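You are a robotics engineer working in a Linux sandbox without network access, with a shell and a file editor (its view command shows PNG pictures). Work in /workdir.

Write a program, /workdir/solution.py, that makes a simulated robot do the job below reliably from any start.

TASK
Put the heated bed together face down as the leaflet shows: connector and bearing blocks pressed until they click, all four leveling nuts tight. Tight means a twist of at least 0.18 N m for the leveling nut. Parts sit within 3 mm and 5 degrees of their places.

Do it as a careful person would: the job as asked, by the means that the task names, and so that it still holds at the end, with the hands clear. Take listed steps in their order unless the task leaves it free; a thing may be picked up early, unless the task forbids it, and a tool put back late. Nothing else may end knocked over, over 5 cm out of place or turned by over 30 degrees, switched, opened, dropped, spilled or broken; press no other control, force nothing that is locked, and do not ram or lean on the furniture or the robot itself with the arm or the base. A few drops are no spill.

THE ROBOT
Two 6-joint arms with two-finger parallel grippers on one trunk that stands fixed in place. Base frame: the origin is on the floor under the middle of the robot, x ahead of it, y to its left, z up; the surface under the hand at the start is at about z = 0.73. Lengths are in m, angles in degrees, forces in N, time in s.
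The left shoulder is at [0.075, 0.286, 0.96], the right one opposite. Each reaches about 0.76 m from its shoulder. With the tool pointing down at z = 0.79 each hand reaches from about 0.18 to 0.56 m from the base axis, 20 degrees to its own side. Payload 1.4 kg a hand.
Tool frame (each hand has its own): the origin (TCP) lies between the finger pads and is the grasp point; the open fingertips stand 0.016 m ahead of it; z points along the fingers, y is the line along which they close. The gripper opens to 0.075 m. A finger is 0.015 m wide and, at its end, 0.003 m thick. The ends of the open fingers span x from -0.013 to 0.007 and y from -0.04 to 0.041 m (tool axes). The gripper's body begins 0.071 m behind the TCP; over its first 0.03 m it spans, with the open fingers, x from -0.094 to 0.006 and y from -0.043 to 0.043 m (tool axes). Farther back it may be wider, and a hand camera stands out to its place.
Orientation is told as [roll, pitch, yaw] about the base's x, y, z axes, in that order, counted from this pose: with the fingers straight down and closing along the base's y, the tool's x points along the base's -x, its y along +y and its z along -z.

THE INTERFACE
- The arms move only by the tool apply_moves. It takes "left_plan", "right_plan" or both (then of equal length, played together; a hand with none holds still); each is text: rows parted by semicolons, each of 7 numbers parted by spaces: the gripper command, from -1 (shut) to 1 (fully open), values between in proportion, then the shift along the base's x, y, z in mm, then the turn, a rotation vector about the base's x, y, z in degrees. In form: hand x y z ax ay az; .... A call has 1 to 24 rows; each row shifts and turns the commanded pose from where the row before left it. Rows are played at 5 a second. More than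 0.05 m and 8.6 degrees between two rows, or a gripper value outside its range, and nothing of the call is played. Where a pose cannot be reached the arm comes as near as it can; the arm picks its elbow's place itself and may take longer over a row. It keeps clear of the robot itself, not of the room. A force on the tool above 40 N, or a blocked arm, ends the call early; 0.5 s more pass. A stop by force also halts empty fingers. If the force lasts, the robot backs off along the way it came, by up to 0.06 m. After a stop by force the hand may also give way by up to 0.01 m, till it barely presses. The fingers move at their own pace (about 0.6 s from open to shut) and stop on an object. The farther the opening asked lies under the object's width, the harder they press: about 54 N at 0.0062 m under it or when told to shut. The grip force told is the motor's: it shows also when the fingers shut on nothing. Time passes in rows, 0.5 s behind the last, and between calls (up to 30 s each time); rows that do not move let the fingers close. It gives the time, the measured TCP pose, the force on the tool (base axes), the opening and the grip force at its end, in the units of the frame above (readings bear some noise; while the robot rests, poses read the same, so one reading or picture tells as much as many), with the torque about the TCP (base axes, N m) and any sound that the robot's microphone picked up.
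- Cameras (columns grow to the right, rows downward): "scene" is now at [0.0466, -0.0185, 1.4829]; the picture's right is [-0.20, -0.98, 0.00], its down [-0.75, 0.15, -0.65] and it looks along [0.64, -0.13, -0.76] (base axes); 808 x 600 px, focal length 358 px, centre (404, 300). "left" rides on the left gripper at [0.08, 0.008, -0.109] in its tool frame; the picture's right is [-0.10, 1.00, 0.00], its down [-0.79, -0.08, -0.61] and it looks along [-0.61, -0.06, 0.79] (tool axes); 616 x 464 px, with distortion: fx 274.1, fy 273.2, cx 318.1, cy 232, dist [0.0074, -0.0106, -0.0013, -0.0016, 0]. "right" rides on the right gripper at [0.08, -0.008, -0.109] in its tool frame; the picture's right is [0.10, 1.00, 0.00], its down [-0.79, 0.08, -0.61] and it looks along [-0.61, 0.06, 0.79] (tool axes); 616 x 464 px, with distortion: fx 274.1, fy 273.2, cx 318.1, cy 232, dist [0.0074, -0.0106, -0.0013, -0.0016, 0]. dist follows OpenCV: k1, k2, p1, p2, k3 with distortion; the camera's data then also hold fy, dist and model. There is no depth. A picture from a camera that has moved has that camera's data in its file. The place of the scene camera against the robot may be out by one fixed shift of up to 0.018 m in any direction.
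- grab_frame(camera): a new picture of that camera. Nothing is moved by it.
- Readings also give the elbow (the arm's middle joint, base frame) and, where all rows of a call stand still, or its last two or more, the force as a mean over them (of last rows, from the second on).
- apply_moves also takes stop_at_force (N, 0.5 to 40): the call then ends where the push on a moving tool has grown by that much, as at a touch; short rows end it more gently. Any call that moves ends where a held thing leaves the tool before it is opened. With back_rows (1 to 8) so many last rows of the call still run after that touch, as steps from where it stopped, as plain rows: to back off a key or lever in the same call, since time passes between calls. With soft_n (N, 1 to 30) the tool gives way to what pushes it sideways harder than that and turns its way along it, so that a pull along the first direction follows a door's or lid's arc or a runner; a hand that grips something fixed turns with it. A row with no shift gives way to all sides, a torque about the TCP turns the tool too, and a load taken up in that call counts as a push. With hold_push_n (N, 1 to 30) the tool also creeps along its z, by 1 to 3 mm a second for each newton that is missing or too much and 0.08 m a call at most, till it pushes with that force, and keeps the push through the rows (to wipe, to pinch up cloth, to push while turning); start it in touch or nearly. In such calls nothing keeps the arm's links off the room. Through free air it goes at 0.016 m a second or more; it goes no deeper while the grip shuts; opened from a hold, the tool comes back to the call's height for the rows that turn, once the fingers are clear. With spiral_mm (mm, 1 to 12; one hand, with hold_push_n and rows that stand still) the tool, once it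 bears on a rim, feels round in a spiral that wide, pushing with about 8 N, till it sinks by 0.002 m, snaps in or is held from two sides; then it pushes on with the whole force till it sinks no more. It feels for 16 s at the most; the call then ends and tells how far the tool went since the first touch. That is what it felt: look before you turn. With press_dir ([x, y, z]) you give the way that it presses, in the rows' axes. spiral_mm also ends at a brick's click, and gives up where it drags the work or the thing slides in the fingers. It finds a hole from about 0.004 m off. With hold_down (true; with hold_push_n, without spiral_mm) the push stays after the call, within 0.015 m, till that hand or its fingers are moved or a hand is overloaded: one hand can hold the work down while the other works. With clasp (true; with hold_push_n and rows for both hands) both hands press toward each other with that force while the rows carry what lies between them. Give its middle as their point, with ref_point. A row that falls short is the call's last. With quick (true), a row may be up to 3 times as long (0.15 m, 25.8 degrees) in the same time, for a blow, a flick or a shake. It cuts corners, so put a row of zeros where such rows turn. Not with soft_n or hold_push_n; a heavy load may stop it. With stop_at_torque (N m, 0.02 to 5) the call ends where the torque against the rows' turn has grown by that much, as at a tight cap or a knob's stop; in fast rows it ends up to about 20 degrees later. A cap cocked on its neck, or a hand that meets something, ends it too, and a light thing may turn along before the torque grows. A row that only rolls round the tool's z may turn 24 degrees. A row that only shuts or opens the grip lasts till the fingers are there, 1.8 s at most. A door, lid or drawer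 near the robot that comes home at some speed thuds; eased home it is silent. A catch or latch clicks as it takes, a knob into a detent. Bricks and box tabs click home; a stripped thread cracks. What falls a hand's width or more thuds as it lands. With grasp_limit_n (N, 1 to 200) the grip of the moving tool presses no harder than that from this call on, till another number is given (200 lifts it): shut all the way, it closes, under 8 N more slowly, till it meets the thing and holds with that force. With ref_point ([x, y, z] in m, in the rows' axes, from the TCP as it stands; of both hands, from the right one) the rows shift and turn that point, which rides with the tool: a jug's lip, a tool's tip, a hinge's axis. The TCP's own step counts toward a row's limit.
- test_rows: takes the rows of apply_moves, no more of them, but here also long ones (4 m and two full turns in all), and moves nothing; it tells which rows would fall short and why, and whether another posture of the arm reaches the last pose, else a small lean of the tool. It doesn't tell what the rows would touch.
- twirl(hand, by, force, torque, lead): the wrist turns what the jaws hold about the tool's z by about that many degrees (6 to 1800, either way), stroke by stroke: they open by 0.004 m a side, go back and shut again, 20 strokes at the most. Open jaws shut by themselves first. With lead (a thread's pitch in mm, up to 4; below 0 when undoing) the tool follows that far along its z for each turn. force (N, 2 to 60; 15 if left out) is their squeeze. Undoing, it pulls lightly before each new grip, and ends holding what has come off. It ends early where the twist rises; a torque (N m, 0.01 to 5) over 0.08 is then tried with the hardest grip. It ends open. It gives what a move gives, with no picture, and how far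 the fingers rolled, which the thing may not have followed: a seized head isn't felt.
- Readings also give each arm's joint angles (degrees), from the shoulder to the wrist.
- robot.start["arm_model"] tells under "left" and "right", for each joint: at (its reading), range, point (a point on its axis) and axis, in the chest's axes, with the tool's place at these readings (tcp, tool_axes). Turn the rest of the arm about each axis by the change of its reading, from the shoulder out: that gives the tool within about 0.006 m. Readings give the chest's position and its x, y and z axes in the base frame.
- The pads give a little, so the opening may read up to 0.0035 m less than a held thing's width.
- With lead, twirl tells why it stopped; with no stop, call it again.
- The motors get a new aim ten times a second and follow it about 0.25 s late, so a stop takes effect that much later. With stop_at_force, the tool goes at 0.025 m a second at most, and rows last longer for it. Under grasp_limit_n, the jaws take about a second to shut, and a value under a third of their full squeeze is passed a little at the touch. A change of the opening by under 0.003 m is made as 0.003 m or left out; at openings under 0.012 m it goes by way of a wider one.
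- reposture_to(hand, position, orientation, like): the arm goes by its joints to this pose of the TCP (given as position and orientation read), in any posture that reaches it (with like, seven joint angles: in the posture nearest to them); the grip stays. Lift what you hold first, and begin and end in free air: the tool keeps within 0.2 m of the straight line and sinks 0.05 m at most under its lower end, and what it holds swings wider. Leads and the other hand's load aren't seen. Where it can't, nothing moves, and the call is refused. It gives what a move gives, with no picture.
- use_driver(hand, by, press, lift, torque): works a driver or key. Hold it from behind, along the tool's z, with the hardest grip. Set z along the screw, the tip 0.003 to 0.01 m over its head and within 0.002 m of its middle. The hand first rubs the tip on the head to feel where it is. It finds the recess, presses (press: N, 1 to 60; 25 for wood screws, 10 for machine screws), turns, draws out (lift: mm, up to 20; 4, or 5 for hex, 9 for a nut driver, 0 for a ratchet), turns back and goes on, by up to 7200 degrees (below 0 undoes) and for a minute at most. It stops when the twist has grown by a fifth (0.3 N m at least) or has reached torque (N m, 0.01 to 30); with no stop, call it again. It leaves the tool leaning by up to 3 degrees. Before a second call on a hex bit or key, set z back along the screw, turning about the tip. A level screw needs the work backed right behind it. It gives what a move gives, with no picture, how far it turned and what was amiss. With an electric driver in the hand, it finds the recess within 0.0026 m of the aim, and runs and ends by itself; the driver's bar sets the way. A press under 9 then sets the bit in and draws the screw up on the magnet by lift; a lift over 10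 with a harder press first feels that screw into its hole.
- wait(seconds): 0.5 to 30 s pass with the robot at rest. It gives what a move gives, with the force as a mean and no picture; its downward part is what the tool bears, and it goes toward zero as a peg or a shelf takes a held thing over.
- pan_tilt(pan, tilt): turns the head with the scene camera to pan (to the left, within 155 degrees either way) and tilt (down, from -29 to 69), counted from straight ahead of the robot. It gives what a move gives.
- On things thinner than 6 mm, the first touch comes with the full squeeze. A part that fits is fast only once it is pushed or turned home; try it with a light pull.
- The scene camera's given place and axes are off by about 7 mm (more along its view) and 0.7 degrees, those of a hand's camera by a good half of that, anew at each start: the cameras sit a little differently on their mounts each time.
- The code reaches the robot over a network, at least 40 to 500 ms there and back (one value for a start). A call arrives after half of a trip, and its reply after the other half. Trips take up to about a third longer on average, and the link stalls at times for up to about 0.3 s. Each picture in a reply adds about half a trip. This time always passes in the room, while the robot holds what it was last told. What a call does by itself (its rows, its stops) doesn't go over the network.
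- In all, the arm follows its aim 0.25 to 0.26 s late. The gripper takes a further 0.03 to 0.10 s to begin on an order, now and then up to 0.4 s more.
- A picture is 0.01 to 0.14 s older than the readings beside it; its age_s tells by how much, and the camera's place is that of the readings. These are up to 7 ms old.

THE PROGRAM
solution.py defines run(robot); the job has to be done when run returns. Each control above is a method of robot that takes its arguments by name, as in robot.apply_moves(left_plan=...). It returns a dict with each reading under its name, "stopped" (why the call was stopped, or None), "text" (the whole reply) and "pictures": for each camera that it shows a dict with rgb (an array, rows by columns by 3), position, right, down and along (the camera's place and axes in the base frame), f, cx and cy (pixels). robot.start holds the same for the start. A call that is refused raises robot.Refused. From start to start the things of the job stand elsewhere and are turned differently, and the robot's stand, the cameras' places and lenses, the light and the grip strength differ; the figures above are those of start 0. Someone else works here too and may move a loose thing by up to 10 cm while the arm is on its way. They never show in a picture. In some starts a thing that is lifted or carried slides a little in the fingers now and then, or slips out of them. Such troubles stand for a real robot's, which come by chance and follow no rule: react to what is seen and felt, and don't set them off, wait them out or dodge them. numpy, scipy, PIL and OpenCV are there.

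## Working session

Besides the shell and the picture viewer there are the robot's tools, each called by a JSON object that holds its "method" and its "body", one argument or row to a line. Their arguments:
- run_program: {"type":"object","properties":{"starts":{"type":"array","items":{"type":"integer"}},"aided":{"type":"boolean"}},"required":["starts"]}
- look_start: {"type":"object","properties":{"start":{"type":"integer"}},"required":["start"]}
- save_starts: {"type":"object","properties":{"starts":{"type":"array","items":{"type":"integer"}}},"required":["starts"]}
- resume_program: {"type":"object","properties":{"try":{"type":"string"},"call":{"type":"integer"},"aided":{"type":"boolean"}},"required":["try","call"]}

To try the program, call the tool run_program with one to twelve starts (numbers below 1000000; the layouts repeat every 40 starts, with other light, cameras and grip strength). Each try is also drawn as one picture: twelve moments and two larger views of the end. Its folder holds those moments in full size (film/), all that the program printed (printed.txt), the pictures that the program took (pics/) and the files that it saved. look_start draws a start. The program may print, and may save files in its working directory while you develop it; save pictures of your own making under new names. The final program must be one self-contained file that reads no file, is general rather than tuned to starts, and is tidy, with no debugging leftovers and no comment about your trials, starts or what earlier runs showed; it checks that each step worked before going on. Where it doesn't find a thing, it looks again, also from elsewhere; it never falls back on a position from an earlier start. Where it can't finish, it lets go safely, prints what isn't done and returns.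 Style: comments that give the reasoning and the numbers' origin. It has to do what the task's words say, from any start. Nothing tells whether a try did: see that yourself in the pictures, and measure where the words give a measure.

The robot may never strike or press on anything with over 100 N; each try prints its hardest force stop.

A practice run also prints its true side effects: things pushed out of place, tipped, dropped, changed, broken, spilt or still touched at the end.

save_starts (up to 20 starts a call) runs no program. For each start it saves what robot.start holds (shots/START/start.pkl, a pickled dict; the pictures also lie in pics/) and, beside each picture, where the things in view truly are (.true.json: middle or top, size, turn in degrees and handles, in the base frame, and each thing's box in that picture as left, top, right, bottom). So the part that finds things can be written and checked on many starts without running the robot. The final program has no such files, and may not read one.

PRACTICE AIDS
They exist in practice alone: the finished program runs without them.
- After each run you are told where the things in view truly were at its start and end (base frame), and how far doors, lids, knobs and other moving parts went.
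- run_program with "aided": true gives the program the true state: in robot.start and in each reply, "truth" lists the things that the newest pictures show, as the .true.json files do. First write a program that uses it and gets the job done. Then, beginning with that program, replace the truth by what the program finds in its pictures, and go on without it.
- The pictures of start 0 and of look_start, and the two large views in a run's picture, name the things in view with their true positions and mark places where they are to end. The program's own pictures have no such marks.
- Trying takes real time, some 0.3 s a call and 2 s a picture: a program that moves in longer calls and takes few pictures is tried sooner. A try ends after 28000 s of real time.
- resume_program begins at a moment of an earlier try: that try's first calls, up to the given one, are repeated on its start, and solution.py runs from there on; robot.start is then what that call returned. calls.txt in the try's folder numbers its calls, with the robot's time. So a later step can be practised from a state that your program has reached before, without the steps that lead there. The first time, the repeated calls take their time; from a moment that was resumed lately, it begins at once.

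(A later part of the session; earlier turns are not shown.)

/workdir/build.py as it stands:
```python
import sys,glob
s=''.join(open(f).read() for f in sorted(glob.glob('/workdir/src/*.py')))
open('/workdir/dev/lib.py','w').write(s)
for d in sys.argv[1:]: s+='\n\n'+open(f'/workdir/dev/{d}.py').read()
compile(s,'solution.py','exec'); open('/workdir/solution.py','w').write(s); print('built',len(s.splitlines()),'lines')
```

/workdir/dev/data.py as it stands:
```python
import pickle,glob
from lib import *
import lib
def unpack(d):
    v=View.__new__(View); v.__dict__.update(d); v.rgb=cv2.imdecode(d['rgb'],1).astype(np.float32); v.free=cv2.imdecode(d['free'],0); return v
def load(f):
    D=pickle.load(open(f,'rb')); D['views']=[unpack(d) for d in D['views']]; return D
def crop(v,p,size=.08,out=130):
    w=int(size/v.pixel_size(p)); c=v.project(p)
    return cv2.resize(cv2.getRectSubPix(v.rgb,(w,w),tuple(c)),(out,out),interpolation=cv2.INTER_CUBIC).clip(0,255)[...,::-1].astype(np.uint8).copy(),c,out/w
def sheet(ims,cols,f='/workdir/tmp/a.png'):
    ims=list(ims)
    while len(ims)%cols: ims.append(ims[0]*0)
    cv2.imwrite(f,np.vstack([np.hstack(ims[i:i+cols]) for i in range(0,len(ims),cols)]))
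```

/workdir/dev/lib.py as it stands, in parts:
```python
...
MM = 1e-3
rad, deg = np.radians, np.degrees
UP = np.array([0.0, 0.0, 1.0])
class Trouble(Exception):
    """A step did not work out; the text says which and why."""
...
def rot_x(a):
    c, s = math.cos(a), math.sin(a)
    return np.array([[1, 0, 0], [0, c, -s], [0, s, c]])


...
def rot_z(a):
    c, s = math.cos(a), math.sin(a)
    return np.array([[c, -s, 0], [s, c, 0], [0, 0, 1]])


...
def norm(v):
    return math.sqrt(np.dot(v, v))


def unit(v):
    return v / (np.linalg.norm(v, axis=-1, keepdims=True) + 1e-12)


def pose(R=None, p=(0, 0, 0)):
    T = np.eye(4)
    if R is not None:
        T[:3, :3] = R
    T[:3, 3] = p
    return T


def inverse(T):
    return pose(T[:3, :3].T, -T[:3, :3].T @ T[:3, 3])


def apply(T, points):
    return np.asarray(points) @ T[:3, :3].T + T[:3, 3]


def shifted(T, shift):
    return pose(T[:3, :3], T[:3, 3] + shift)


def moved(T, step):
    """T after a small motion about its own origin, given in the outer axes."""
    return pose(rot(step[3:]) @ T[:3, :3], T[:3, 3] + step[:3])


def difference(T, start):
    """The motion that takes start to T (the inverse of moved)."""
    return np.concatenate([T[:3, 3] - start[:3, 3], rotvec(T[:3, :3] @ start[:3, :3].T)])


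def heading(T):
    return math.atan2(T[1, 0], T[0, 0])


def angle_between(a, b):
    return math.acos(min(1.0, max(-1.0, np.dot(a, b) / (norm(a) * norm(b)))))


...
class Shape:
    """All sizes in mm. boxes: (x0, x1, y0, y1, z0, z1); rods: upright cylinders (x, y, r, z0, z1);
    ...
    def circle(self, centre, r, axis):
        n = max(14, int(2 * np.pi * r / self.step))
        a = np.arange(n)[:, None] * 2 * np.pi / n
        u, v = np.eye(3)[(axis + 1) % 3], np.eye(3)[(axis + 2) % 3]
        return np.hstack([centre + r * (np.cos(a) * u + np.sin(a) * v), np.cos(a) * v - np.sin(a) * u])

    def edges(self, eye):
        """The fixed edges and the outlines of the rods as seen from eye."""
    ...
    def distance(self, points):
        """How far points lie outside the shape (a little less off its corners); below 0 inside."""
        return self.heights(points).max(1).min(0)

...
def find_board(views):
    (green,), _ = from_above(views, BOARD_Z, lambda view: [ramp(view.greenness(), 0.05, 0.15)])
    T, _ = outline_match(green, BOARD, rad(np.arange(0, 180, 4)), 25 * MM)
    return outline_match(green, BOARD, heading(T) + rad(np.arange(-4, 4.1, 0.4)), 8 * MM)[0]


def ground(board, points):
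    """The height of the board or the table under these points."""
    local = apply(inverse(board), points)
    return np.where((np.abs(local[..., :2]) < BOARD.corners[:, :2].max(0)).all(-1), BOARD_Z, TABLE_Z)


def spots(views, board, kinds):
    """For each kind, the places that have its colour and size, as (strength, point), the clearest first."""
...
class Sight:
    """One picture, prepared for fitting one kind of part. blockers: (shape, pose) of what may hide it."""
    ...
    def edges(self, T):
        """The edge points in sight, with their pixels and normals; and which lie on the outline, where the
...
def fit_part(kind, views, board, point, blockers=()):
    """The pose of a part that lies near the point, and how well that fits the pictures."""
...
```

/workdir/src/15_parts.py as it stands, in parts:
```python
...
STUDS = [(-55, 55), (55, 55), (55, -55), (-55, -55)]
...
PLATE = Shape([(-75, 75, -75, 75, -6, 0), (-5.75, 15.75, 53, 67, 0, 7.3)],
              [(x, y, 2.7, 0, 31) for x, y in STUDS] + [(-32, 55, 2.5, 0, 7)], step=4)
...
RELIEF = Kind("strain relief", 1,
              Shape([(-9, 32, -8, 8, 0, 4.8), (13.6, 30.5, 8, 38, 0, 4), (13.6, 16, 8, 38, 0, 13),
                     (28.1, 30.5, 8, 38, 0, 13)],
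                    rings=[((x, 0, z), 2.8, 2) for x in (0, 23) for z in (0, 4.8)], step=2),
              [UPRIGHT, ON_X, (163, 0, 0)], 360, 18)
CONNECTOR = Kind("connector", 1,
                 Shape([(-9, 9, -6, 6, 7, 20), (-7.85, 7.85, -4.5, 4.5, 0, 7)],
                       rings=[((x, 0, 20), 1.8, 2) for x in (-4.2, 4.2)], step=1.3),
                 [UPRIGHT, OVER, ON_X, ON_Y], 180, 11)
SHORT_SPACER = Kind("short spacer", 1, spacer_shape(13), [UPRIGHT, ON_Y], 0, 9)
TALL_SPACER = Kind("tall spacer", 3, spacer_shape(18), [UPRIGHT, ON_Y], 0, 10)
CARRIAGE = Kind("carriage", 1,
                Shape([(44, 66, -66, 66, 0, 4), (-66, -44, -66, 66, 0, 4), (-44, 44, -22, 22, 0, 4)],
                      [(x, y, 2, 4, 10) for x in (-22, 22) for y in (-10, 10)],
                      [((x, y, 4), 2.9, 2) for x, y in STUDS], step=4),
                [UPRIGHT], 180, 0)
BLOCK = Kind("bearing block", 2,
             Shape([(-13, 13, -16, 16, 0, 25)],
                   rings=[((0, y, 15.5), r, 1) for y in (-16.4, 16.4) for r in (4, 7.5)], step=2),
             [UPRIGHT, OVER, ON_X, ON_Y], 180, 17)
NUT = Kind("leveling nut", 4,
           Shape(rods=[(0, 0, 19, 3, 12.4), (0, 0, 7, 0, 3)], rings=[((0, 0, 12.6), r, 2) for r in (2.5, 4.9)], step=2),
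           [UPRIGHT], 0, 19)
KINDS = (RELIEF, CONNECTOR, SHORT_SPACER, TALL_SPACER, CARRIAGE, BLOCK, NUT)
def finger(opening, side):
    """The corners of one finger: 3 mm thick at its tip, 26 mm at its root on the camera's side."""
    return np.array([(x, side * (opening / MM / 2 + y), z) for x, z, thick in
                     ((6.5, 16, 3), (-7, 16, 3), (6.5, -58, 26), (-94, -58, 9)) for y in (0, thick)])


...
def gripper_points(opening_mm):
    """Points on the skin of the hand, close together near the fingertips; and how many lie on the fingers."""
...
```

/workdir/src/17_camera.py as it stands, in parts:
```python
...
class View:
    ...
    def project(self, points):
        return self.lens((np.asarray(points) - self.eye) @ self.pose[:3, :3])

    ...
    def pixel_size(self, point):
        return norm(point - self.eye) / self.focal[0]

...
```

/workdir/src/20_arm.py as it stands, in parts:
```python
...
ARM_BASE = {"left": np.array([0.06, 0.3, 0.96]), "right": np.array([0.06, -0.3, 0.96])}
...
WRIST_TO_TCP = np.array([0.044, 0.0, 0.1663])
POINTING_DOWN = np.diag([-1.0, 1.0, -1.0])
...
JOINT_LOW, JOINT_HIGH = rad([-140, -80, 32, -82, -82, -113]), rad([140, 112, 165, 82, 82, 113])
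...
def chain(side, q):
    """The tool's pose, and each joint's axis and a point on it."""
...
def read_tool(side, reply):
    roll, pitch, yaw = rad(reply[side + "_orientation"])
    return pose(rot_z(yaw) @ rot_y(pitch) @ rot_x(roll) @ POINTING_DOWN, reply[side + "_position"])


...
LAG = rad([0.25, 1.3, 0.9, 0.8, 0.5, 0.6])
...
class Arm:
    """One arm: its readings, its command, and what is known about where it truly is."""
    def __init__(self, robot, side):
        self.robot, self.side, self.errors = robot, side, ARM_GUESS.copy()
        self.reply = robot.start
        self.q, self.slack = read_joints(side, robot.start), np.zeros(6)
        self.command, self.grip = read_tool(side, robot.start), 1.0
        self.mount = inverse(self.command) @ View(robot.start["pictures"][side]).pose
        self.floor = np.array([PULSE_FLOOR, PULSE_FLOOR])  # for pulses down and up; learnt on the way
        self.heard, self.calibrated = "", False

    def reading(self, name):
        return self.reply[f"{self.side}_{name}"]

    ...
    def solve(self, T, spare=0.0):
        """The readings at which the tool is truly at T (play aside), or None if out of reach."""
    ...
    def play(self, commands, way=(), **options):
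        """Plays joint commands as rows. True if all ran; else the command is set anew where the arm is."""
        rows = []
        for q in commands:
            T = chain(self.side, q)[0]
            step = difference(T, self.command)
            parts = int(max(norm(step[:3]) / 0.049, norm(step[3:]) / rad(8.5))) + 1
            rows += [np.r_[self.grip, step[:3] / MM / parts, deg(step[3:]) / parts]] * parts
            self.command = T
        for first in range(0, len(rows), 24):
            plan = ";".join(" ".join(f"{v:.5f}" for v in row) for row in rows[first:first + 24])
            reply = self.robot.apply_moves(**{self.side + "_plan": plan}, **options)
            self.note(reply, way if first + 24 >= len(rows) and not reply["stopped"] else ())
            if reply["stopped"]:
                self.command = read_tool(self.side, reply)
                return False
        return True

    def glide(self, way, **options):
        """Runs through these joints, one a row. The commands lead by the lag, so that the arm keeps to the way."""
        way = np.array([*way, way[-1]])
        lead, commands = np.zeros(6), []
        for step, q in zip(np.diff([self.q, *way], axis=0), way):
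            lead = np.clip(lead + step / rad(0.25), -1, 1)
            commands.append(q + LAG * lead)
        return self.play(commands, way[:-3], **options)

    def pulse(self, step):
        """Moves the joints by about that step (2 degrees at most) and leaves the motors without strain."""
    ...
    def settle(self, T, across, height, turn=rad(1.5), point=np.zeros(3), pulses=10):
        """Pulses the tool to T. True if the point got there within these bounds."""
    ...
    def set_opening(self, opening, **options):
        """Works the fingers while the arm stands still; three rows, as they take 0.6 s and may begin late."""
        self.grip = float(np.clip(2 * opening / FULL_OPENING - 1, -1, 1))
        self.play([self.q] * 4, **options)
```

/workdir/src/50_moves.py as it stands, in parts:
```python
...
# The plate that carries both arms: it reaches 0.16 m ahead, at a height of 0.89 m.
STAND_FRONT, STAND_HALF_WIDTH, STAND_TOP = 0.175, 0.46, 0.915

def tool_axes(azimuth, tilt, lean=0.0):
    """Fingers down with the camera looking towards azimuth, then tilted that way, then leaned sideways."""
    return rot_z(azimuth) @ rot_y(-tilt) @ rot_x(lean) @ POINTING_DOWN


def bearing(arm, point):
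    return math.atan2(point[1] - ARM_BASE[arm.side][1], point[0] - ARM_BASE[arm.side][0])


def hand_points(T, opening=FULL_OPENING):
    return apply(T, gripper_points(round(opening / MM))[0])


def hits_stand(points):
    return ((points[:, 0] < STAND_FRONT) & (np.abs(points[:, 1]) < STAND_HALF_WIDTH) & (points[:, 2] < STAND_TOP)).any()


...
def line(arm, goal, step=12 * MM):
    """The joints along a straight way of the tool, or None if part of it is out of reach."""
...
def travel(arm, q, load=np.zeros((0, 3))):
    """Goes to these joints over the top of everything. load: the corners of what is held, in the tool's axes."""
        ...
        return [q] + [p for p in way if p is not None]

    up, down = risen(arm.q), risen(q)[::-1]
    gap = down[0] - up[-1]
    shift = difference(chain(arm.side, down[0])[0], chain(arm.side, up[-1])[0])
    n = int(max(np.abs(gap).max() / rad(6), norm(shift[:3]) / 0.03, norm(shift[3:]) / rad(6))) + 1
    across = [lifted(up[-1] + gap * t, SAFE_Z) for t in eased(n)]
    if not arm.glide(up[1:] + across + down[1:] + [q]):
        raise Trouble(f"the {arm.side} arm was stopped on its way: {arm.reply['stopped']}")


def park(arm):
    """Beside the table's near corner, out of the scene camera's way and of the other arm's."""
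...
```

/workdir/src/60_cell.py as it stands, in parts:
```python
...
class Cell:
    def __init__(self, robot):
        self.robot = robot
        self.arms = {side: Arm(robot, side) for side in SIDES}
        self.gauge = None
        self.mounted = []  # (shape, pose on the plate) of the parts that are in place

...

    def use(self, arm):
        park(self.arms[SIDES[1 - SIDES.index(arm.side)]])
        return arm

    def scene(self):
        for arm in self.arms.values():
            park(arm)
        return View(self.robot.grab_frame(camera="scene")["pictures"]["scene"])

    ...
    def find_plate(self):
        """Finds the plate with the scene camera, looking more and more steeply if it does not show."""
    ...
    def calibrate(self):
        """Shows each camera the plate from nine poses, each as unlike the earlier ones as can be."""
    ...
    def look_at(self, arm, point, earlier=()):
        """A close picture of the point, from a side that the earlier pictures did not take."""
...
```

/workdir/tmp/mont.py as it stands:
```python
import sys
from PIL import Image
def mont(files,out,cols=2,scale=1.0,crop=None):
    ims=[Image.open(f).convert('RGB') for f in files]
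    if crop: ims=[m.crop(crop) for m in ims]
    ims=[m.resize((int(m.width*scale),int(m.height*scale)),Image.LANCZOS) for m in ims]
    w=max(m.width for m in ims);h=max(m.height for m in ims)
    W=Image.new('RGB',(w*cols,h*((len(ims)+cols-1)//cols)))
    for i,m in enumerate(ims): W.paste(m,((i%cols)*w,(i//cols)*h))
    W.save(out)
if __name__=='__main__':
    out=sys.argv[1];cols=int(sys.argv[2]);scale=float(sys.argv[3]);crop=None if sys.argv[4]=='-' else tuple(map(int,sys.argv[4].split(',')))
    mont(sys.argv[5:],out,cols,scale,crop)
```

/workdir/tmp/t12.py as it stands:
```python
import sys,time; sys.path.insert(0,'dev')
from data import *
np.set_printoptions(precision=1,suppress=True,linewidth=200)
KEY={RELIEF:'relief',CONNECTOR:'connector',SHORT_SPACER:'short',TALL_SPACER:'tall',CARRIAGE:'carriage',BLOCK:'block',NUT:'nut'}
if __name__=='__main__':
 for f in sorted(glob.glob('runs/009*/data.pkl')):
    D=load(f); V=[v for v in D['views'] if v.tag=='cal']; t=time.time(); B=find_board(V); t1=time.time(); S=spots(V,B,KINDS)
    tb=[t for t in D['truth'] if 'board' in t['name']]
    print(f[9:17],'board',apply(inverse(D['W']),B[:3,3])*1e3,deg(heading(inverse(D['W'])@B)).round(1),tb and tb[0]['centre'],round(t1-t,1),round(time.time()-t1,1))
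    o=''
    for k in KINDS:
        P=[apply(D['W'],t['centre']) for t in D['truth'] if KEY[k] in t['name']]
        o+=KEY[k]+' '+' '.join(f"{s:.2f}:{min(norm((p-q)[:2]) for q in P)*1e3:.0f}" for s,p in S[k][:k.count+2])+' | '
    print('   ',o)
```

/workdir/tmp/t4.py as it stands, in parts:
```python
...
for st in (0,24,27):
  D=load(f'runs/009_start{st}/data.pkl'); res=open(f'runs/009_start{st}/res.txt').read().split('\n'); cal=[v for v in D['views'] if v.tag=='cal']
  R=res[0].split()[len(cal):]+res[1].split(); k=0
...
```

```bash
cd /workdir && python3 build.py && cat > tmp/t13.py <<'E'
import sys,time; sys.path.insert(0,'dev'); sys.path.insert(0,'tmp')
from data import *
from t12 import KEY
np.set_printoptions(precision=1,suppress=True,linewidth=200)
def draw(v,kind,T,size=None,out=130):
    p=apply(T,kind.shape.centre); im,c,s=crop(v,p,size or kind.shape.radius*3.2,out)
    _,px,_,_=Sight(v,kind).edges(T)
    for u in (px-c)*s+(out-1)/2: cv2.circle(im,tuple((u*16).round().astype(int)),6,(0,255,255),-1,cv2.LINE_AA,4)
    return im
if __name__=='__main__':
 ims=[]; rng=np.random.default_rng(0)
 for st in sys.argv[1:]:
    D=load(f'runs/009_start{st}/data.pkl'); V=[v for v in D['views'] if v.tag=='cal']; B=find_board(V)
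    for i,t in enumerate(D['truth']):
        ks=[k for k in KINDS if KEY[k] in t['name']]; vs=[v for v in D['views'] if v.tag==i]
        if not ks or not vs: continue
        k=ks[0]; p=apply(D['W'],t['centre']); t0=time.time()
        T,s=fit_part(k,vs,B,p+rng.normal(size=3)*(.004,.004,.002)); Tt=inverse(D['W'])@T
        dy=deg(heading(Tt))-t['yaw']; per=deg(k.period) or 1; dy=(dy+per/2)%per-per/2
        print(st,i,KEY[k],f'{s:.2f}',(apply(Tt,k.shape.centre)-t['centre'])*1e3,'tilt',round(deg(angle_between(T[:3,2],UP))),t['tilt'],'dyaw',round(dy,1),f'{time.time()-t0:.1f}s')
        ims+=[draw(v,k,T) for v in vs[:2]]
 sheet(ims,10)
E
python3 tmp/t13.py 0 11
```

```text
built 1224 lines
0 1 relief 0.75 [ 0.3  1.  -0.6] tilt 0 0 dyaw 0.5 0.8s
0 2 tall 0.72 [ 1.4 -0.5  1.9] tilt 0 0 dyaw 0.4 0.2s
0 3 tall 0.86 [-0.  -1.1 -0.3] tilt 0 0 dyaw 0.3 0.2s
0 4 short 0.70 [ 2.7  0.6 -0.8] tilt 0 0 dyaw 0.2 0.2s
0 5 tall 0.80 [ 0.5  1.  -1.1] tilt 90 90 dyaw -0.4 0.1s
0 6 carriage 0.55 [ 4.  -1.3 -2.1] tilt 1 0 dyaw -0.3 0.8s
0 7 connector 0.69 [-0.   0.4 -1.1] tilt 90 90 dyaw -0.3 0.4s
0 8 block 0.63 [-0.3 -0.8 -2.4] tilt 0 0 dyaw 3.1 1.5s
0 9 block 0.54 [ 6.5 -2.6 -3.6] tilt 1 0 dyaw 0.0 0.5s
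0 10 nut 0.64 [ 0.3 -1.4 -2.8] tilt 0 0 dyaw 0.2 0.1s
0 11 nut 0.76 [-1.6 -0.8 -1.8] tilt 41 40 dyaw 0.4 0.1s
0 12 nut 0.64 [-2.9 -0.2 -0.2] tilt 19 25 dyaw -0.4 0.1s
0 13 nut 0.66 [ 5.6 -1.2 -2.7] tilt 1 0 dyaw 0.0 0.1s
11 1 relief 0.78 [-1.7 -1.  -0.2] tilt 0 0 dyaw 1.6 0.8s
11 2 tall 0.90 [-1.7 -0.9 -0. ] tilt 0 0 dyaw -0.2 0.1s
11 3 tall 0.86 [-1.1 -0.8  0.3] tilt 0 0 dyaw 0.4 0.1s
11 4 short 0.90 [-0.8 -2.2 -0.5] tilt 0 0 dyaw -0.1 0.1s
11 5 tall 0.86 [-0.8 -1.8 -0. ] tilt 0 0 dyaw 0.5 0.1s
11 6 carriage 0.62 [-2.2  0.3 -0.5] tilt 0 0 dyaw 0.6 0.8s
11 7 connector 0.56 [-1.9 -2.4 -0. ] tilt 90 90 dyaw 0.2 0.4s
11 8 block 0.50 [ 0.1 -1.   0.4] tilt 1 0 dyaw -1.7 1.5s
11 9 block 0.63 [ 5.7 -4.  -1. ] tilt 90 90 dyaw -38.1 0.5s
11 10 nut 0.59 [ 2.  -2.4  1. ] tilt 0 0 dyaw -0.1 0.0s
11 11 nut 0.69 [ 5.7 -2.1 -0. ] tilt 0 0 dyaw 0.3 0.0s
11 12 nut 0.91 [ 2.8 -1.6 -1.1] tilt 0 0 dyaw -0.2 0.0s
11 13 nut 0.61 [ 6.8 -0.7 -0. ] tilt 0 0 dyaw 0.1 0.0s
```

View /workdir/tmp/a.png

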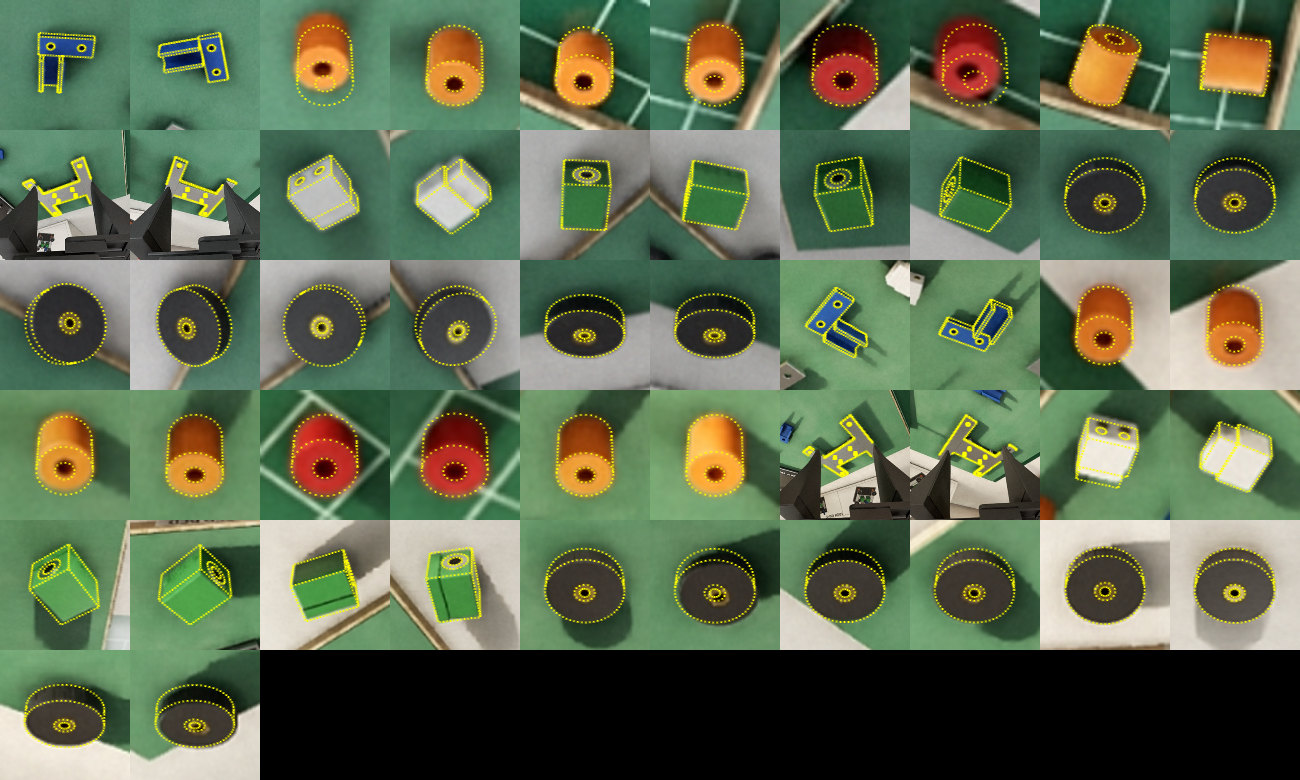

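```bash
cd /workdir && cat > tmp/t14.py <<'E'
import json,numpy as np,cv2
ims=[]
col={'relief':(255,80,0),'tall':(0,140,255),'short':(0,0,255),'connector':(255,255,255),'block':(0,220,0),'nut':(30,30,30),'carriage':(160,160,160),'plate':(0,0,0),'board':(90,140,60)}
for s in range(40):
    T={}
    for c in('scene','left','right'):
        for t in json.load(open(f'shots/{s}/pics/000_{c}.true.json'))['things']: T[t['name'],tuple(t['centre'])]=t
    im=np.full((190,260,3),200,np.uint8); P=lambda x,y:(int(130-y*260),int(190-(x-.08)*260))
    for k in('board','plate','carriage','relief','tall','short','connector','block','nut'):
        for t in T.values():
            if k in t['name'] and 'size' in t and 'white' not in t['name']:
                a=np.radians(t['yaw']); R=np.array([[np.cos(a),-np.sin(a)],[np.sin(a),np.cos(a)]]); h=np.array(t['size'][:2])/2
                cv2.fillConvexPoly(im,np.array([P(*(t['centre'][:2]+R@(h*u))) for u in((1,1),(1,-1),(-1,-1),(-1,1))]),col[k])
                if k=='plate': p=t; cv2.circle(im,P(*(t['centre'][:2]+R@(0,.06))),2,(255,255,255),-1)
                if k=='board': b=t
    for y in(.3,-.3): cv2.circle(im,P(.06,y),int(.48*260),(0,0,200),1); cv2.circle(im,P(.06,y),int(.64*260),(200,0,0),1)
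    cv2.putText(im,str(s),(2,14),0,.5,(0,0,0)); im[:,0]=0; im[0]=0; ims.append(im)
cv2.imwrite('tmp/a.png',np.vstack([np.hstack(ims[i:i+7]) for i in range(0,35,7)]+[np.hstack(ims[35:]+[ims[0]*0]*2)]))
E
python3 tmp/t14.py
```

```text
(no output)
```

View /workdir/tmp/a.png

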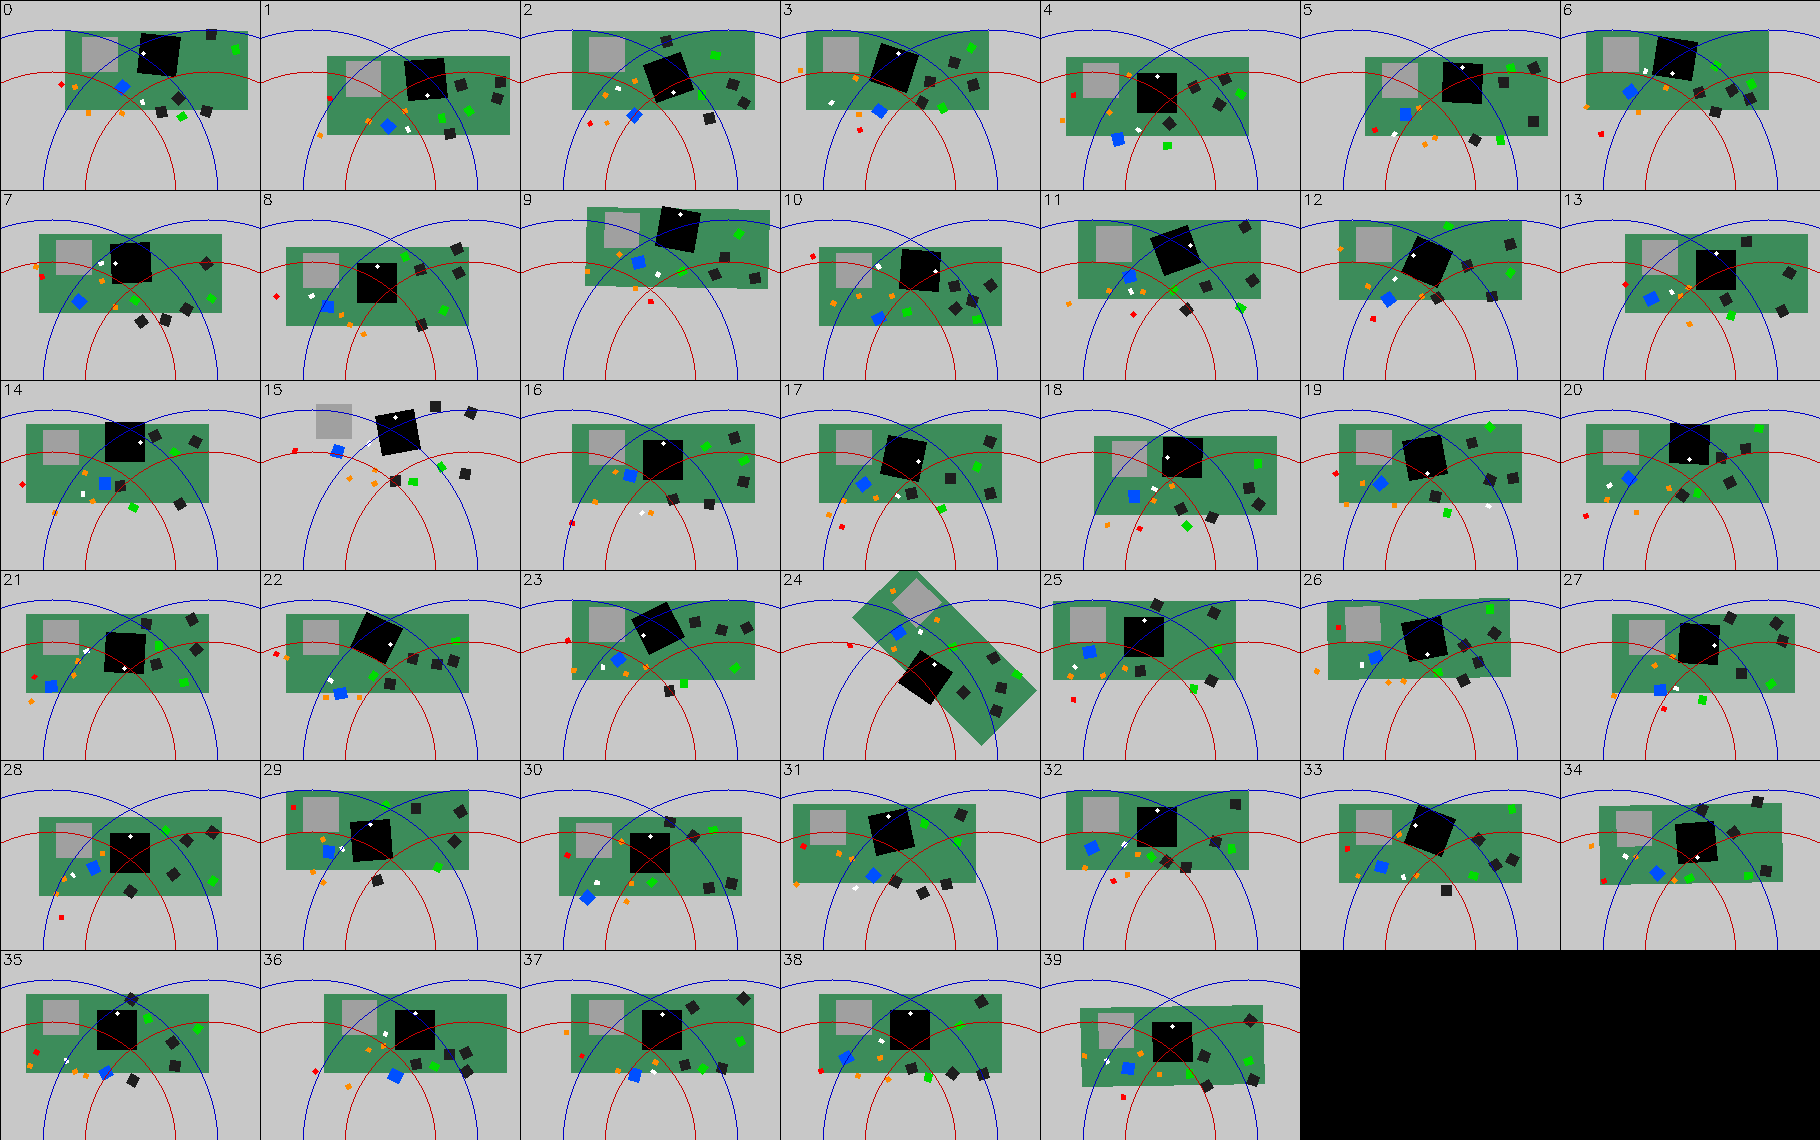

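```bash
cd /workdir
python3 - <<'E'
import re
p='/workdir/src/20_arm.py'; s=open(p).read()
s=s.replace('''        self.heard, self.calibrated = "", False
''','''        self.heard, self.calibrated, self.adrift = "", False, False
''')
s=s.replace('''            if reply["stopped"]:
                self.command = read_tool(self.side, reply)
                return False
        return True
''','''            if reply["stopped"]:
                self.command, self.adrift = read_tool(self.side, reply), True
                return False
        return True

    def anchor(self, q):
        """Rows are steps from the robot's own command, which it shifts after a stop or a row that fell short.
        Only reposture_to sets it outright. For free air."""
        self.command = chain(self.side, q)[0]
        R = self.command[:3, :3] @ POINTING_DOWN
        angles = deg([math.atan2(R[2, 1], R[2, 2]), -math.asin(R[2, 0]), heading(R)])
        self.note(self.robot.reposture_to(hand=self.side, position=self.command[:3, 3].tolist(),
                                          orientation=angles.tolist()))
        self.adrift = False
''')
open(p,'w').write(s)
p='/workdir/src/50_moves.py'; s=open(p).read()
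s=s.replace('STAND_FRONT, STAND_HALF_WIDTH, STAND_TOP = 0.175, 0.46, 0.915','STAND_FRONT, STAND_HALF_WIDTH, STAND_TOP = 0.19, 0.47, 0.93')
s=s.replace('''        raise Trouble(f"the {arm.side} arm was stopped on its way: {arm.reply['stopped']}")
''','''        raise Trouble(f"the {arm.side} arm was stopped on its way: {arm.reply['stopped']}")
    if arm.adrift or (np.abs(arm.q - q) > 1.5 * LAG + rad(0.5)).any():
        arm.anchor(q)
''')
open(p,'w').write(s)
E
cat > src/70_grasps.py <<'E'


# ---------------------------------------------------------------------------
# Choosing how to hold a part: one grip has to suit both where it lies and where
# it goes.
# ---------------------------------------------------------------------------

class Part:
    def __init__(self, kind, T):
        self.kind, self.pose = kind, T

    @property
    def centre(self):
        return apply(self.pose, self.kind.shape.centre)


class Grip:
    """tool: the tool's pose on the part. width: the part's, between the pads. cost: less is firmer."""

    def __init__(self, tool, width, cost):
        self.tool, self.width, self.cost = tool, width, cost


# Where a part can be pinched, in mm: the turn of the closing line from the part's y, the width, the points.
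HOLDS = {
    RELIEF: [(90, 16.9, [(22, 20, 8), (22, 29, 8)])],
    CONNECTOR: [(0, 12, [(0, 0, 14.5)]), (90, 18, [(0, 0, 14.5)])],
    SHORT_SPACER: [(0, 16, [(0, 0, 7.5)])],
    TALL_SPACER: [(0, 16, [(0, 0, 9), (0, 0, 12)])],
    CARRIAGE: [(0, 44, [(0, 0, 2)]), (90, 22, [(x, y, 2) for x in (-55, 55) for y in (-38, 38)])],
    BLOCK: [(0, 32, [(0, 0, 15)]), (90, 26, [(0, 0, 15)])],
    NUT: [(0, 38, [(0, 0, 7.7)])],
}


@functools.lru_cache(None)
def grips_for(kind):
    """The fingertips reach 3 to 12 mm past the pinched point, at any tilt about the closing line."""
    grips = []
    for turn, width, points in HOLDS[kind]:
        for point, side, tilt, past in itertools.product(points, (0, 180), range(-120, 121, 6), (3, 5, 8, 12)):
            R = tool_axes(rad(turn + side), rad(tilt))
            tool = pose(R, (np.array(point) - (16 - past) * R[:, 2]) * MM)
            lever = norm((np.array(point) * MM - kind.shape.centre)[:2])
            grips.append(Grip(tool, width * MM, 4 / past + lever / 0.04))
    return grips


def twins(kind, T):
    """The poses in which the part looks the same as at T. For round parts the first has its y level."""
    if not kind.period:
        T = T @ pose(rot_z(math.atan2(T[2, 1], T[2, 0])))
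    poses = [T @ pose(rot_z(turn)) for turn in np.arange(0, 2 * np.pi - 1e-6, kind.period or rad(15))]
    if kind in (SHORT_SPACER, TALL_SPACER) and T[2, 2] < 0.9:
        poses += [P @ pose(rot_x(np.pi), 2 * kind.shape.centre) for P in poses]
    return poses


@functools.lru_cache(None)
def finger_shape(opening_mm):
    return Shape(wedges=[finger(opening_mm * MM, side) for side in (1, -1)])


def clearance(T, opening, board, obstacles):
    """The least distance of the hand at T from the ground and from the obstacles, which are (shape, pose).
    Only the fingers are known well, so the rest of the hand counts as 6 mm nearer."""
    points, on_fingers = gripper_points(round(opening / MM))
    world, margin = apply(T, points), np.where(np.arange(len(points)) < on_fingers, 0, 6 * MM)
    least = (world[:, 2] - ground(board, world) - margin).min()
    for shape, place in obstacles:
        local = apply(inverse(place), world)
        near = np.linalg.norm(local - shape.centre, axis=1) < shape.radius + 15 * MM
        if near.any() and least > 0:
            least = min(least, (shape.distance(local[near]) - margin[near]).min(),
                        finger_shape(round(opening / MM)).distance(apply(inverse(T) @ place, shape.points)).min())
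    return least


def posture_cost(arm, T):
    """None if the tool cannot be there and 35 mm above; else a cost that grows with tilt and near the limits."""
    if T[2, 2] > -0.6 or abs(T[2, 1]) > 0.5:
        return None
    both = [arm.solve(T), arm.solve(shifted(T, 35 * MM * UP))]
    if both[0] is None or both[1] is None or hits_stand(hand_points(shifted(T, 35 * MM * UP))):
        return None
    spare = np.minimum(np.array(both) - JOINT_LOW, JOINT_HIGH - np.array(both)).min(0)
    wrist = unit(T[:3, :3] @ WRIST_TO_TCP)  # the hand is stiffest when the wrist stands over the fingertips
    return (np.exp(-spare / rad(12)).sum() + (angle_between(wrist, -UP) / rad(30)) ** 2 + (both[0][4] / rad(45)) ** 2
            + (T[2, 1] / 0.15) ** 2)


def best_stance(arm, grip, poses, gap, board, obstacles):
    """Of these poses of the part, the one at which the grip suits the arm best: (cost, pose), or None."""
    costs = [(posture_cost(arm, P @ grip.tool), i) for i, P in enumerate(poses)]
    best = None
    for cost, i in sorted(c for c in costs if c[0] is not None):
        if best and best[0] < cost:
            break
        room = clearance(poses[i] @ grip.tool, grip.width + 2 * gap, board, obstacles)
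        if room > 1 * MM:
            cost += 3 * math.exp(-(room - MM) / MM)
            if not best or cost < best[0]:
                best = cost, poses[i]
    return best


PICK_GAP, RELEASE_GAP = 6 * MM, 3 * MM  # between each pad and the part


def direct_plans(cell, part, goals, arms):
    """All ways to take the part to one of the goal poses in one go, as (cost, arm, grip, from, to), best first."""
    plans, starts, obstacles = [], twins(part.kind, part.pose), cell.obstacles(part)
    for arm, grip in itertools.product(arms, grips_for(part.kind)):
        put = best_stance(arm, grip, goals, RELEASE_GAP, cell.board, obstacles)
        take = put and best_stance(arm, grip, starts, PICK_GAP, cell.board, obstacles)
        if take:
            plans.append((grip.cost + 0.5 * take[0] + put[0], arm, grip, take[1], put[1]))
    return sorted(plans, key=lambda plan: plan[0])
E
python3 - <<'E'
p='/workdir/src/60_cell.py'; s=open(p).read()
s=s.replace('''        self.gauge = None
''','''        self.gauge = self.board = None
        self.loose = []    # the parts that lie about
''')
s=s.replace('''    def use(self, arm):''','''    def assembly(self):
        return [(PLATE, self.plate)] + [(shape, self.plate @ place) for shape, place in self.mounted]

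    def obstacles(self, but=None):
        return self.assembly() + [(part.kind.shape, part.pose) for part in self.loose if part is not but]

    def use(self, arm):''')
open(p,'w').write(s)
E
cat > dev/tools.py <<'E'
# ---- development helpers (not part of the final program)
import pickle,time,os,sys
np.set_printoptions(precision=2,suppress=True,linewidth=200)
KEY={RELIEF:'relief',CONNECTOR:'connector',SHORT_SPACER:'short',TALL_SPACER:'tall',CARRIAGE:'carriage',BLOCK:'block',NUT:'nut'}
LOG=None
def P(*a):
    global LOG
    LOG=LOG or open('log.txt','a'); print(*[round(float(x),2) if isinstance(x,(float,np.floating)) else x for x in a],file=LOG,flush=True)
def mmdeg(d): return np.r_[d[:3]*1e3,deg(d[3:])]
def pack(v,tag):
    d=dict(v.__dict__); d['rgb']=cv2.imencode('.png',v.rgb.astype(np.uint8))[1]; d['free']=cv2.imencode('.png',v.free)[1]; d['tag']=tag; d.pop('colours',None)
    d['arm']=getattr(getattr(v,'arm',None),'side',None); return d
def crop(v,p,size=.08,out=130):
    w=int(size/v.pixel_size(p)); c=v.project(p)
    return cv2.resize(cv2.getRectSubPix(v.rgb,(w,w),tuple(c)),(out,out),interpolation=cv2.INTER_CUBIC).clip(0,255)[...,::-1].astype(np.uint8).copy(),c,out/w
NSHOT=[0]
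def shot(v,kind,T,name,size=None,out=260):
    im,c,s=crop(v,apply(T,kind.shape.centre),size or max(.06,kind.shape.radius*2.6),out)
    for u in (Sight(v,kind).edges(T)[1]-c)*s+(out-1)/2: cv2.circle(im,tuple((u*16).round().astype(int)),8,(0,255,255),-1,cv2.LINE_AA,4)
    NSHOT[0]+=1; cv2.putText(im,f'{NSHOT[0]} {name}',(2,12),0,.45,(255,255,255)); os.makedirs('s',exist_ok=True); cv2.imwrite(f's/{NSHOT[0]:03d}.jpg',im)
def talk():
    note=Arm.note
    def n2(s,r,way=()):
        note(s,r,way); t=[l for l in r['text'].split('\n') if not l.startswith(('left','right','time','chest','head'))]
        if t or r['stopped']: P('TEXT',r['time'],t,r['stopped'])
    Arm.note=n2
class Counted:
    def __init__(s,robot): s._r=robot; s.calls=0; s.start=robot.start; s.Refused=robot.Refused; s.last=None
    def __getattr__(s,n):
        f=getattr(s._r,n)
        def g(**k):
            s.calls+=1; s.last=f(**k); return s.last
        return g
class Pk(pickle.Pickler):
    def persistent_id(s,o):
        if isinstance(o,Counted): return 'robot'
        if isinstance(o,Kind): return o.name
        if isinstance(o,Shape):
            for k in KINDS:
                if k.shape is o: return 'shape '+k.name
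        if isinstance(o,type) and globals().get(o.__name__) is o: return 'class '+o.__name__
    def reducer_override(s,o):
        if globals().get(type(o).__name__) is type(o) and not isinstance(o,type):
            import copyreg; return copyreg._reconstructor,(type(o),object,None),o.__dict__
        return NotImplemented
def save(robot,obj,name):
    with open(f'{name}.pkl','wb') as f: Pk(f).dump((robot.calls,robot.start0,obj))
    P('SAVED',name,'call',robot.calls)
def restore(robot,path):
    class U(pickle.Unpickler):
        def persistent_load(s,i):
            if i=='robot': return robot
            if i.startswith('class '): return globals()[i[6:]]
            return {**{k.name:k for k in KINDS},**{'shape '+k.name:k.shape for k in KINDS}}[i]
    n,st,obj=U(open(path,'rb')).load()
    if robot is not None: robot.calls=n; robot.start=robot.start0=st
    return obj
def counted(robot):
    r=Counted(robot); r.start0=robot.start; talk(); return r
E
cat > dev/expC.py <<'E'
def run(robot):
    robot=counted(robot); c=Cell(robot); c.find_plate(); vs=c.calibrate(); c.board=find_board(vs); S=spots(vs,c.board,KINDS)
    P(c.arms['right'].reply['time'])
    todo=sorted([(k,p) for k in KINDS for s,p in S[k][:k.count]],key=lambda a:a[1][1])
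    for k,p in todo:
        arm=c.arms['left' if p[1]>0 else 'right']; E=[]
        for i in range(2): E.append(c.look_at(arm,p,E))
        p=min(spots(E,c.board,[k])[k][:4],key=lambda s:norm(s[1]-p))[1]
        T,s=fit_part(k,E,c.board,p); c.loose.append(Part(k,T)); P(k.name,s,T[:3,3]*1e3,[v.on_plate for v in E])
        shot(E[0],k,T,'fit',out=130)
    c.scene(); save(robot,c,'found')
    # drag and turn the plate by a stud
    a=c.use(c.arms['right']); st=min((apply(c.plate,np.array([x,y,22])*MM) for x,y in STUDS),key=lambda p:norm(p-ARM_BASE['right']))
    T=pose(tool_axes(bearing(a,st),rad(10)),st+8*MM*UP); a.set_opening(.025); travel(a,a.solve(T)); a.settle(T,1*MM,2*MM); a.set_opening(0)
    P('stud',a.opening,a.reading('force'))
    for k in range(4):
        a.glide(line(a,moved(T,np.r_[.02*(k+1),0,0,0,0,rad(10*(k+1))]*np.array([.4,1,1,1,1,1])+np.r_[0,-.015*(k+1),0,0,0,0]),4*MM)); P(mmdeg(difference(a.tool(),T)),a.reading('force'),a.reading('wrist_torque'))
    a.set_opening(.025); c.scene()
E
python3 build.py tools expC
```

```text
built 1442 lines
```

{"method": "run_program", "body": {
  "starts": [28,39],
  "aided": true
}}

```text
start 28: the program crashed; ended at 173 s after 86 calls; force stops 0; side effects: none; picture: runs/013_start28/film.png
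truly, at the start (base frame, m): heated bed plate middle [0.455, 0.0, 0.76], turned -90.0 degrees; strain relief middle [0.394, 0.14, 0.748], turned 113.0 degrees; tall bed spacer middle [0.296, 0.284, 0.751], turned 153.0 degrees; tall bed spacer middle [0.451, 0.105, 0.751], turned -2.0 degrees; short bed spacer middle [0.206, 0.263, 0.736], turned 88.0 degrees; tall bed spacer middle [0.354, 0.254, 0.751], turned 108.0 degrees; bed carriage middle [0.502, 0.215, 0.756], turned -90.0 degrees; heater connector middle [0.368, 0.22, 0.748], turned 38.0 degrees; linear bearing block middle [0.538, -0.137, 0.754], turned -133.0 degrees; linear bearing block middle [0.346, -0.319, 0.754], turned 57.0 degrees; leveling nut middle [0.305, -0.002, 0.748], turned 50.0 degrees; leveling nut middle [0.5, -0.219, 0.748], turned 46.0 degrees; leveling nut middle [0.372, -0.167, 0.748], turned -50.0 degrees; leveling nut middle [0.531, -0.316, 0.748], turned 143.0 degrees; orange cloth middle [0.428, 0.516, 0.748], its own corners [[0.534, 0.539, 0.731], [0.427, 0.546, 0.731], [0.362, 0.446, 0.744], [0.47, 0.571, 0.732]], 25% lying open; green work board middle [0.44, 0.0, 0.74], turned -90.0 degrees
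truly, at the end (base frame, m): heated bed plate middle [0.455, 0.0, 0.76], turned -90.0 degrees; strain relief middle [0.394, 0.14, 0.748], turned 113.0 degrees; tall bed spacer middle [0.296, 0.284, 0.751], turned 153.0 degrees; tall bed spacer middle [0.451, 0.105, 0.751], turned -2.0 degrees; short bed spacer middle [0.206, 0.263, 0.736], turned 88.0 degrees; tall bed spacer middle [0.354, 0.254, 0.751], turned 108.0 degrees; bed carriage middle [0.502, 0.215, 0.756], turned -90.0 degrees; heater connector middle [0.368, 0.22, 0.748], turned 38.0 degrees; linear bearing block middle [0.538, -0.137, 0.754], turned -133.0 degrees; linear bearing block middle [0.346, -0.319, 0.754], turned 57.0 degrees; leveling nut middle [0.305, -0.002, 0.748], turned 50.0 degrees; leveling nut middle [0.5, -0.219, 0.748], turned 46.0 degrees; leveling nut middle [0.372, -0.167, 0.748], turned -50.0 degrees; leveling nut middle [0.531, -0.316, 0.748], turned 143.0 degrees; green work board middle [0.44, 0.0, 0.74], turned -90.0 degrees; orange cloth middle [0.428, 0.516, 0.748], its own corners [[0.534, 0.539, 0.731], [0.427, 0.546, 0.731], [0.362, 0.446, 0.744], [0.47, 0.571, 0.732]], 25% lying open
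Traceback (most recent call last):
  File "solution.py", line 1431, in run
    for i in range(2): E.append(c.look_at(arm,p,E))
                                ~~~~~~~~~^^^^^^^^^
  File "solution.py", line 1241, in look_at
    raise Trouble(f"the {arm.side} camera cannot be brought near {point.round(2)}")
<run_path>.Trouble: the left camera cannot be brought near [0.22 0.26 0.74]

start 39: the program ran to its end; ended at 223 s after 109 calls; force stops 0; side effects: none; picture: runs/013_start39/film.png
truly, at the start (base frame, m): heated bed plate middle [0.457, -0.009, 0.76], turned -89.0 degrees; strain relief middle [0.355, 0.16, 0.748], turned -6.0 degrees; tall bed spacer middle [0.403, 0.33, 0.751], turned 87.0 degrees; tall bed spacer middle [0.331, 0.04, 0.751], turned -177.0 degrees; short bed spacer middle [0.245, 0.18, 0.736], turned 87.0 degrees; tall bed spacer middle [0.412, 0.114, 0.751], turned -149.0 degrees; bed carriage middle [0.5, 0.207, 0.756], turned -89.0 degrees; heater connector middle [0.383, 0.242, 0.748], turned -154.0 degrees; linear bearing block middle [0.334, -0.076, 0.754], turned 92.0 degrees; linear bearing block middle [0.383, -0.302, 0.754], turned 15.0 degrees; leveling nut middle [0.402, -0.132, 0.748], turned 158.0 degrees; leveling nut middle [0.31, -0.32, 0.748], turned 162.0 degrees; leveling nut middle [0.288, -0.143, 0.746], turned -150.0 degrees; leveling nut middle [0.539, -0.308, 0.748], turned -41.0 degrees; green work board middle [0.442, -0.009, 0.74], turned -89.0 degrees
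truly, at the end (base frame, m): heated bed plate middle [0.433, -0.055, 0.76], turned -60.0 degrees; strain relief middle [0.355, 0.16, 0.748], turned -6.0 degrees; tall bed spacer middle [0.403, 0.33, 0.751], turned 87.0 degrees; tall bed spacer middle [0.331, 0.04, 0.751], turned -177.0 degrees; short bed spacer middle [0.245, 0.18, 0.736], turned 87.0 degrees; tall bed spacer middle [0.412, 0.114, 0.751], turned -149.0 degrees; bed carriage middle [0.5, 0.207, 0.756], turned -89.0 degrees; heater connector middle [0.383, 0.242, 0.748], turned -154.0 degrees; linear bearing block middle [0.334, -0.076, 0.754], turned 92.0 degrees; linear bearing block middle [0.383, -0.302, 0.754], turned 15.0 degrees; leveling nut middle [0.421, -0.169, 0.748], turned 176.0 degrees; leveling nut middle [0.31, -0.32, 0.748], turned 162.0 degrees; leveling nut middle [0.288, -0.143, 0.746], turned -150.0 degrees; leveling nut middle [0.539, -0.308, 0.748], turned -41.0 degrees; orange cloth middle [0.428, 0.516, 0.748], its own corners [[0.534, 0.539, 0.731], [0.427, 0.546, 0.731], [0.362, 0.446, 0.744], [0.47, 0.571, 0.732]], 25% lying open; red parts tray middle [0.48, 0.74, 0.873], turned -90.0 degrees
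```

```bash
cd /workdir; cat runs/013_start39/log.txt runs/013_start28/log.txt; python3 tmp/mont.py tmp/a.png 7 1 - runs/013_start39/s/*.jpg
```

```text
85.9
connector 0.16 [ 392.25 -436.2   745.49] [0, np.int64(54)]
bearing block 0.65 [ 389.21 -298.03  742.35] [0, 0]
leveling nut 0.64 [ 544.79 -302.29  742.25] [0, np.int64(67)]
leveling nut 0.77 [ 297.82 -137.69  739.53] [np.int64(37), np.int64(61)]
leveling nut 0.58 [ 408.18 -126.81  741.58] [np.int64(117), np.int64(48)]
bearing block 0.61 [337.74 -71.36 740.9 ] [np.int64(51), np.int64(116)]
tall spacer 0.92 [333.3   44.24 741.28] [np.int64(69), np.int64(84)]
tall spacer 0.92 [413.34 119.45 741.35] [np.int64(132), np.int64(46)]
strain relief 0.71 [342.52 150.29 741.76] [0, np.int64(113)]
short spacer 0.83 [245.8  184.93 729.57] [np.int64(89), np.int64(64)]
carriage 0.88 [501.34 212.99 751.11] [0, np.int64(77)]
tall spacer 0.91 [403.2  336.38 741.73] [0, 0]
leveling nut 0.13 [484.37 563.1  730.2 ] [None, 0]
SAVED found call 98
stud 0.0 [-0.6, -0.5, 0.1]
[ 0.75 -9.59 -0.32  0.16  1.01 10.63] [0.3, 2.5, 0.2] [-0.19, -0.39, -0.01]
[  3.66 -28.13   0.7   -0.37   2.05  20.65] [-2.5, 2.0, 2.2] [-0.17, -0.59, 0.06]
[  6.92 -45.48   0.74  -0.42   3.53  30.45] [-7.6, -1.7, 4.7] [-0.06, -0.85, 0.08]
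[ 13.22 -63.64   1.02  -0.65   4.29  40.27] [-7.3, -1.0, 5.7] [0.12, -0.86, 0.06]
81.9
leveling nut 0.69 [ 535.17 -319.79  740.81] [0, np.int64(79)]
bearing block 0.55 [ 357.   -311.09  753.71] [np.int64(93), 0]
leveling nut 0.65 [ 504.17 -223.01  741.72] [np.int64(35), np.int64(87)]
leveling nut 0.71 [ 375.89 -170.44  741.49] [0, np.int64(102)]
bearing block 0.59 [ 542.22 -141.56  741.12] [np.int64(85), np.int64(92)]
leveling nut 0.75 [309.92  -4.29 741.35] [np.int64(102), np.int64(33)]
tall spacer 0.91 [457.49 100.78 741.35] [np.int64(119), np.int64(136)]
strain relief 0.75 [419.23 130.87 741.19] [np.int64(124), np.int64(36)]
carriage 0.86 [509.65 209.89 750.01] [np.int64(84), np.int64(33)]
connector 0.75 [370.02 225.03 747.37] [np.int64(67), 0]
tall spacer 0.91 [362.67 251.19 741.28] [0, np.int64(28)]
```

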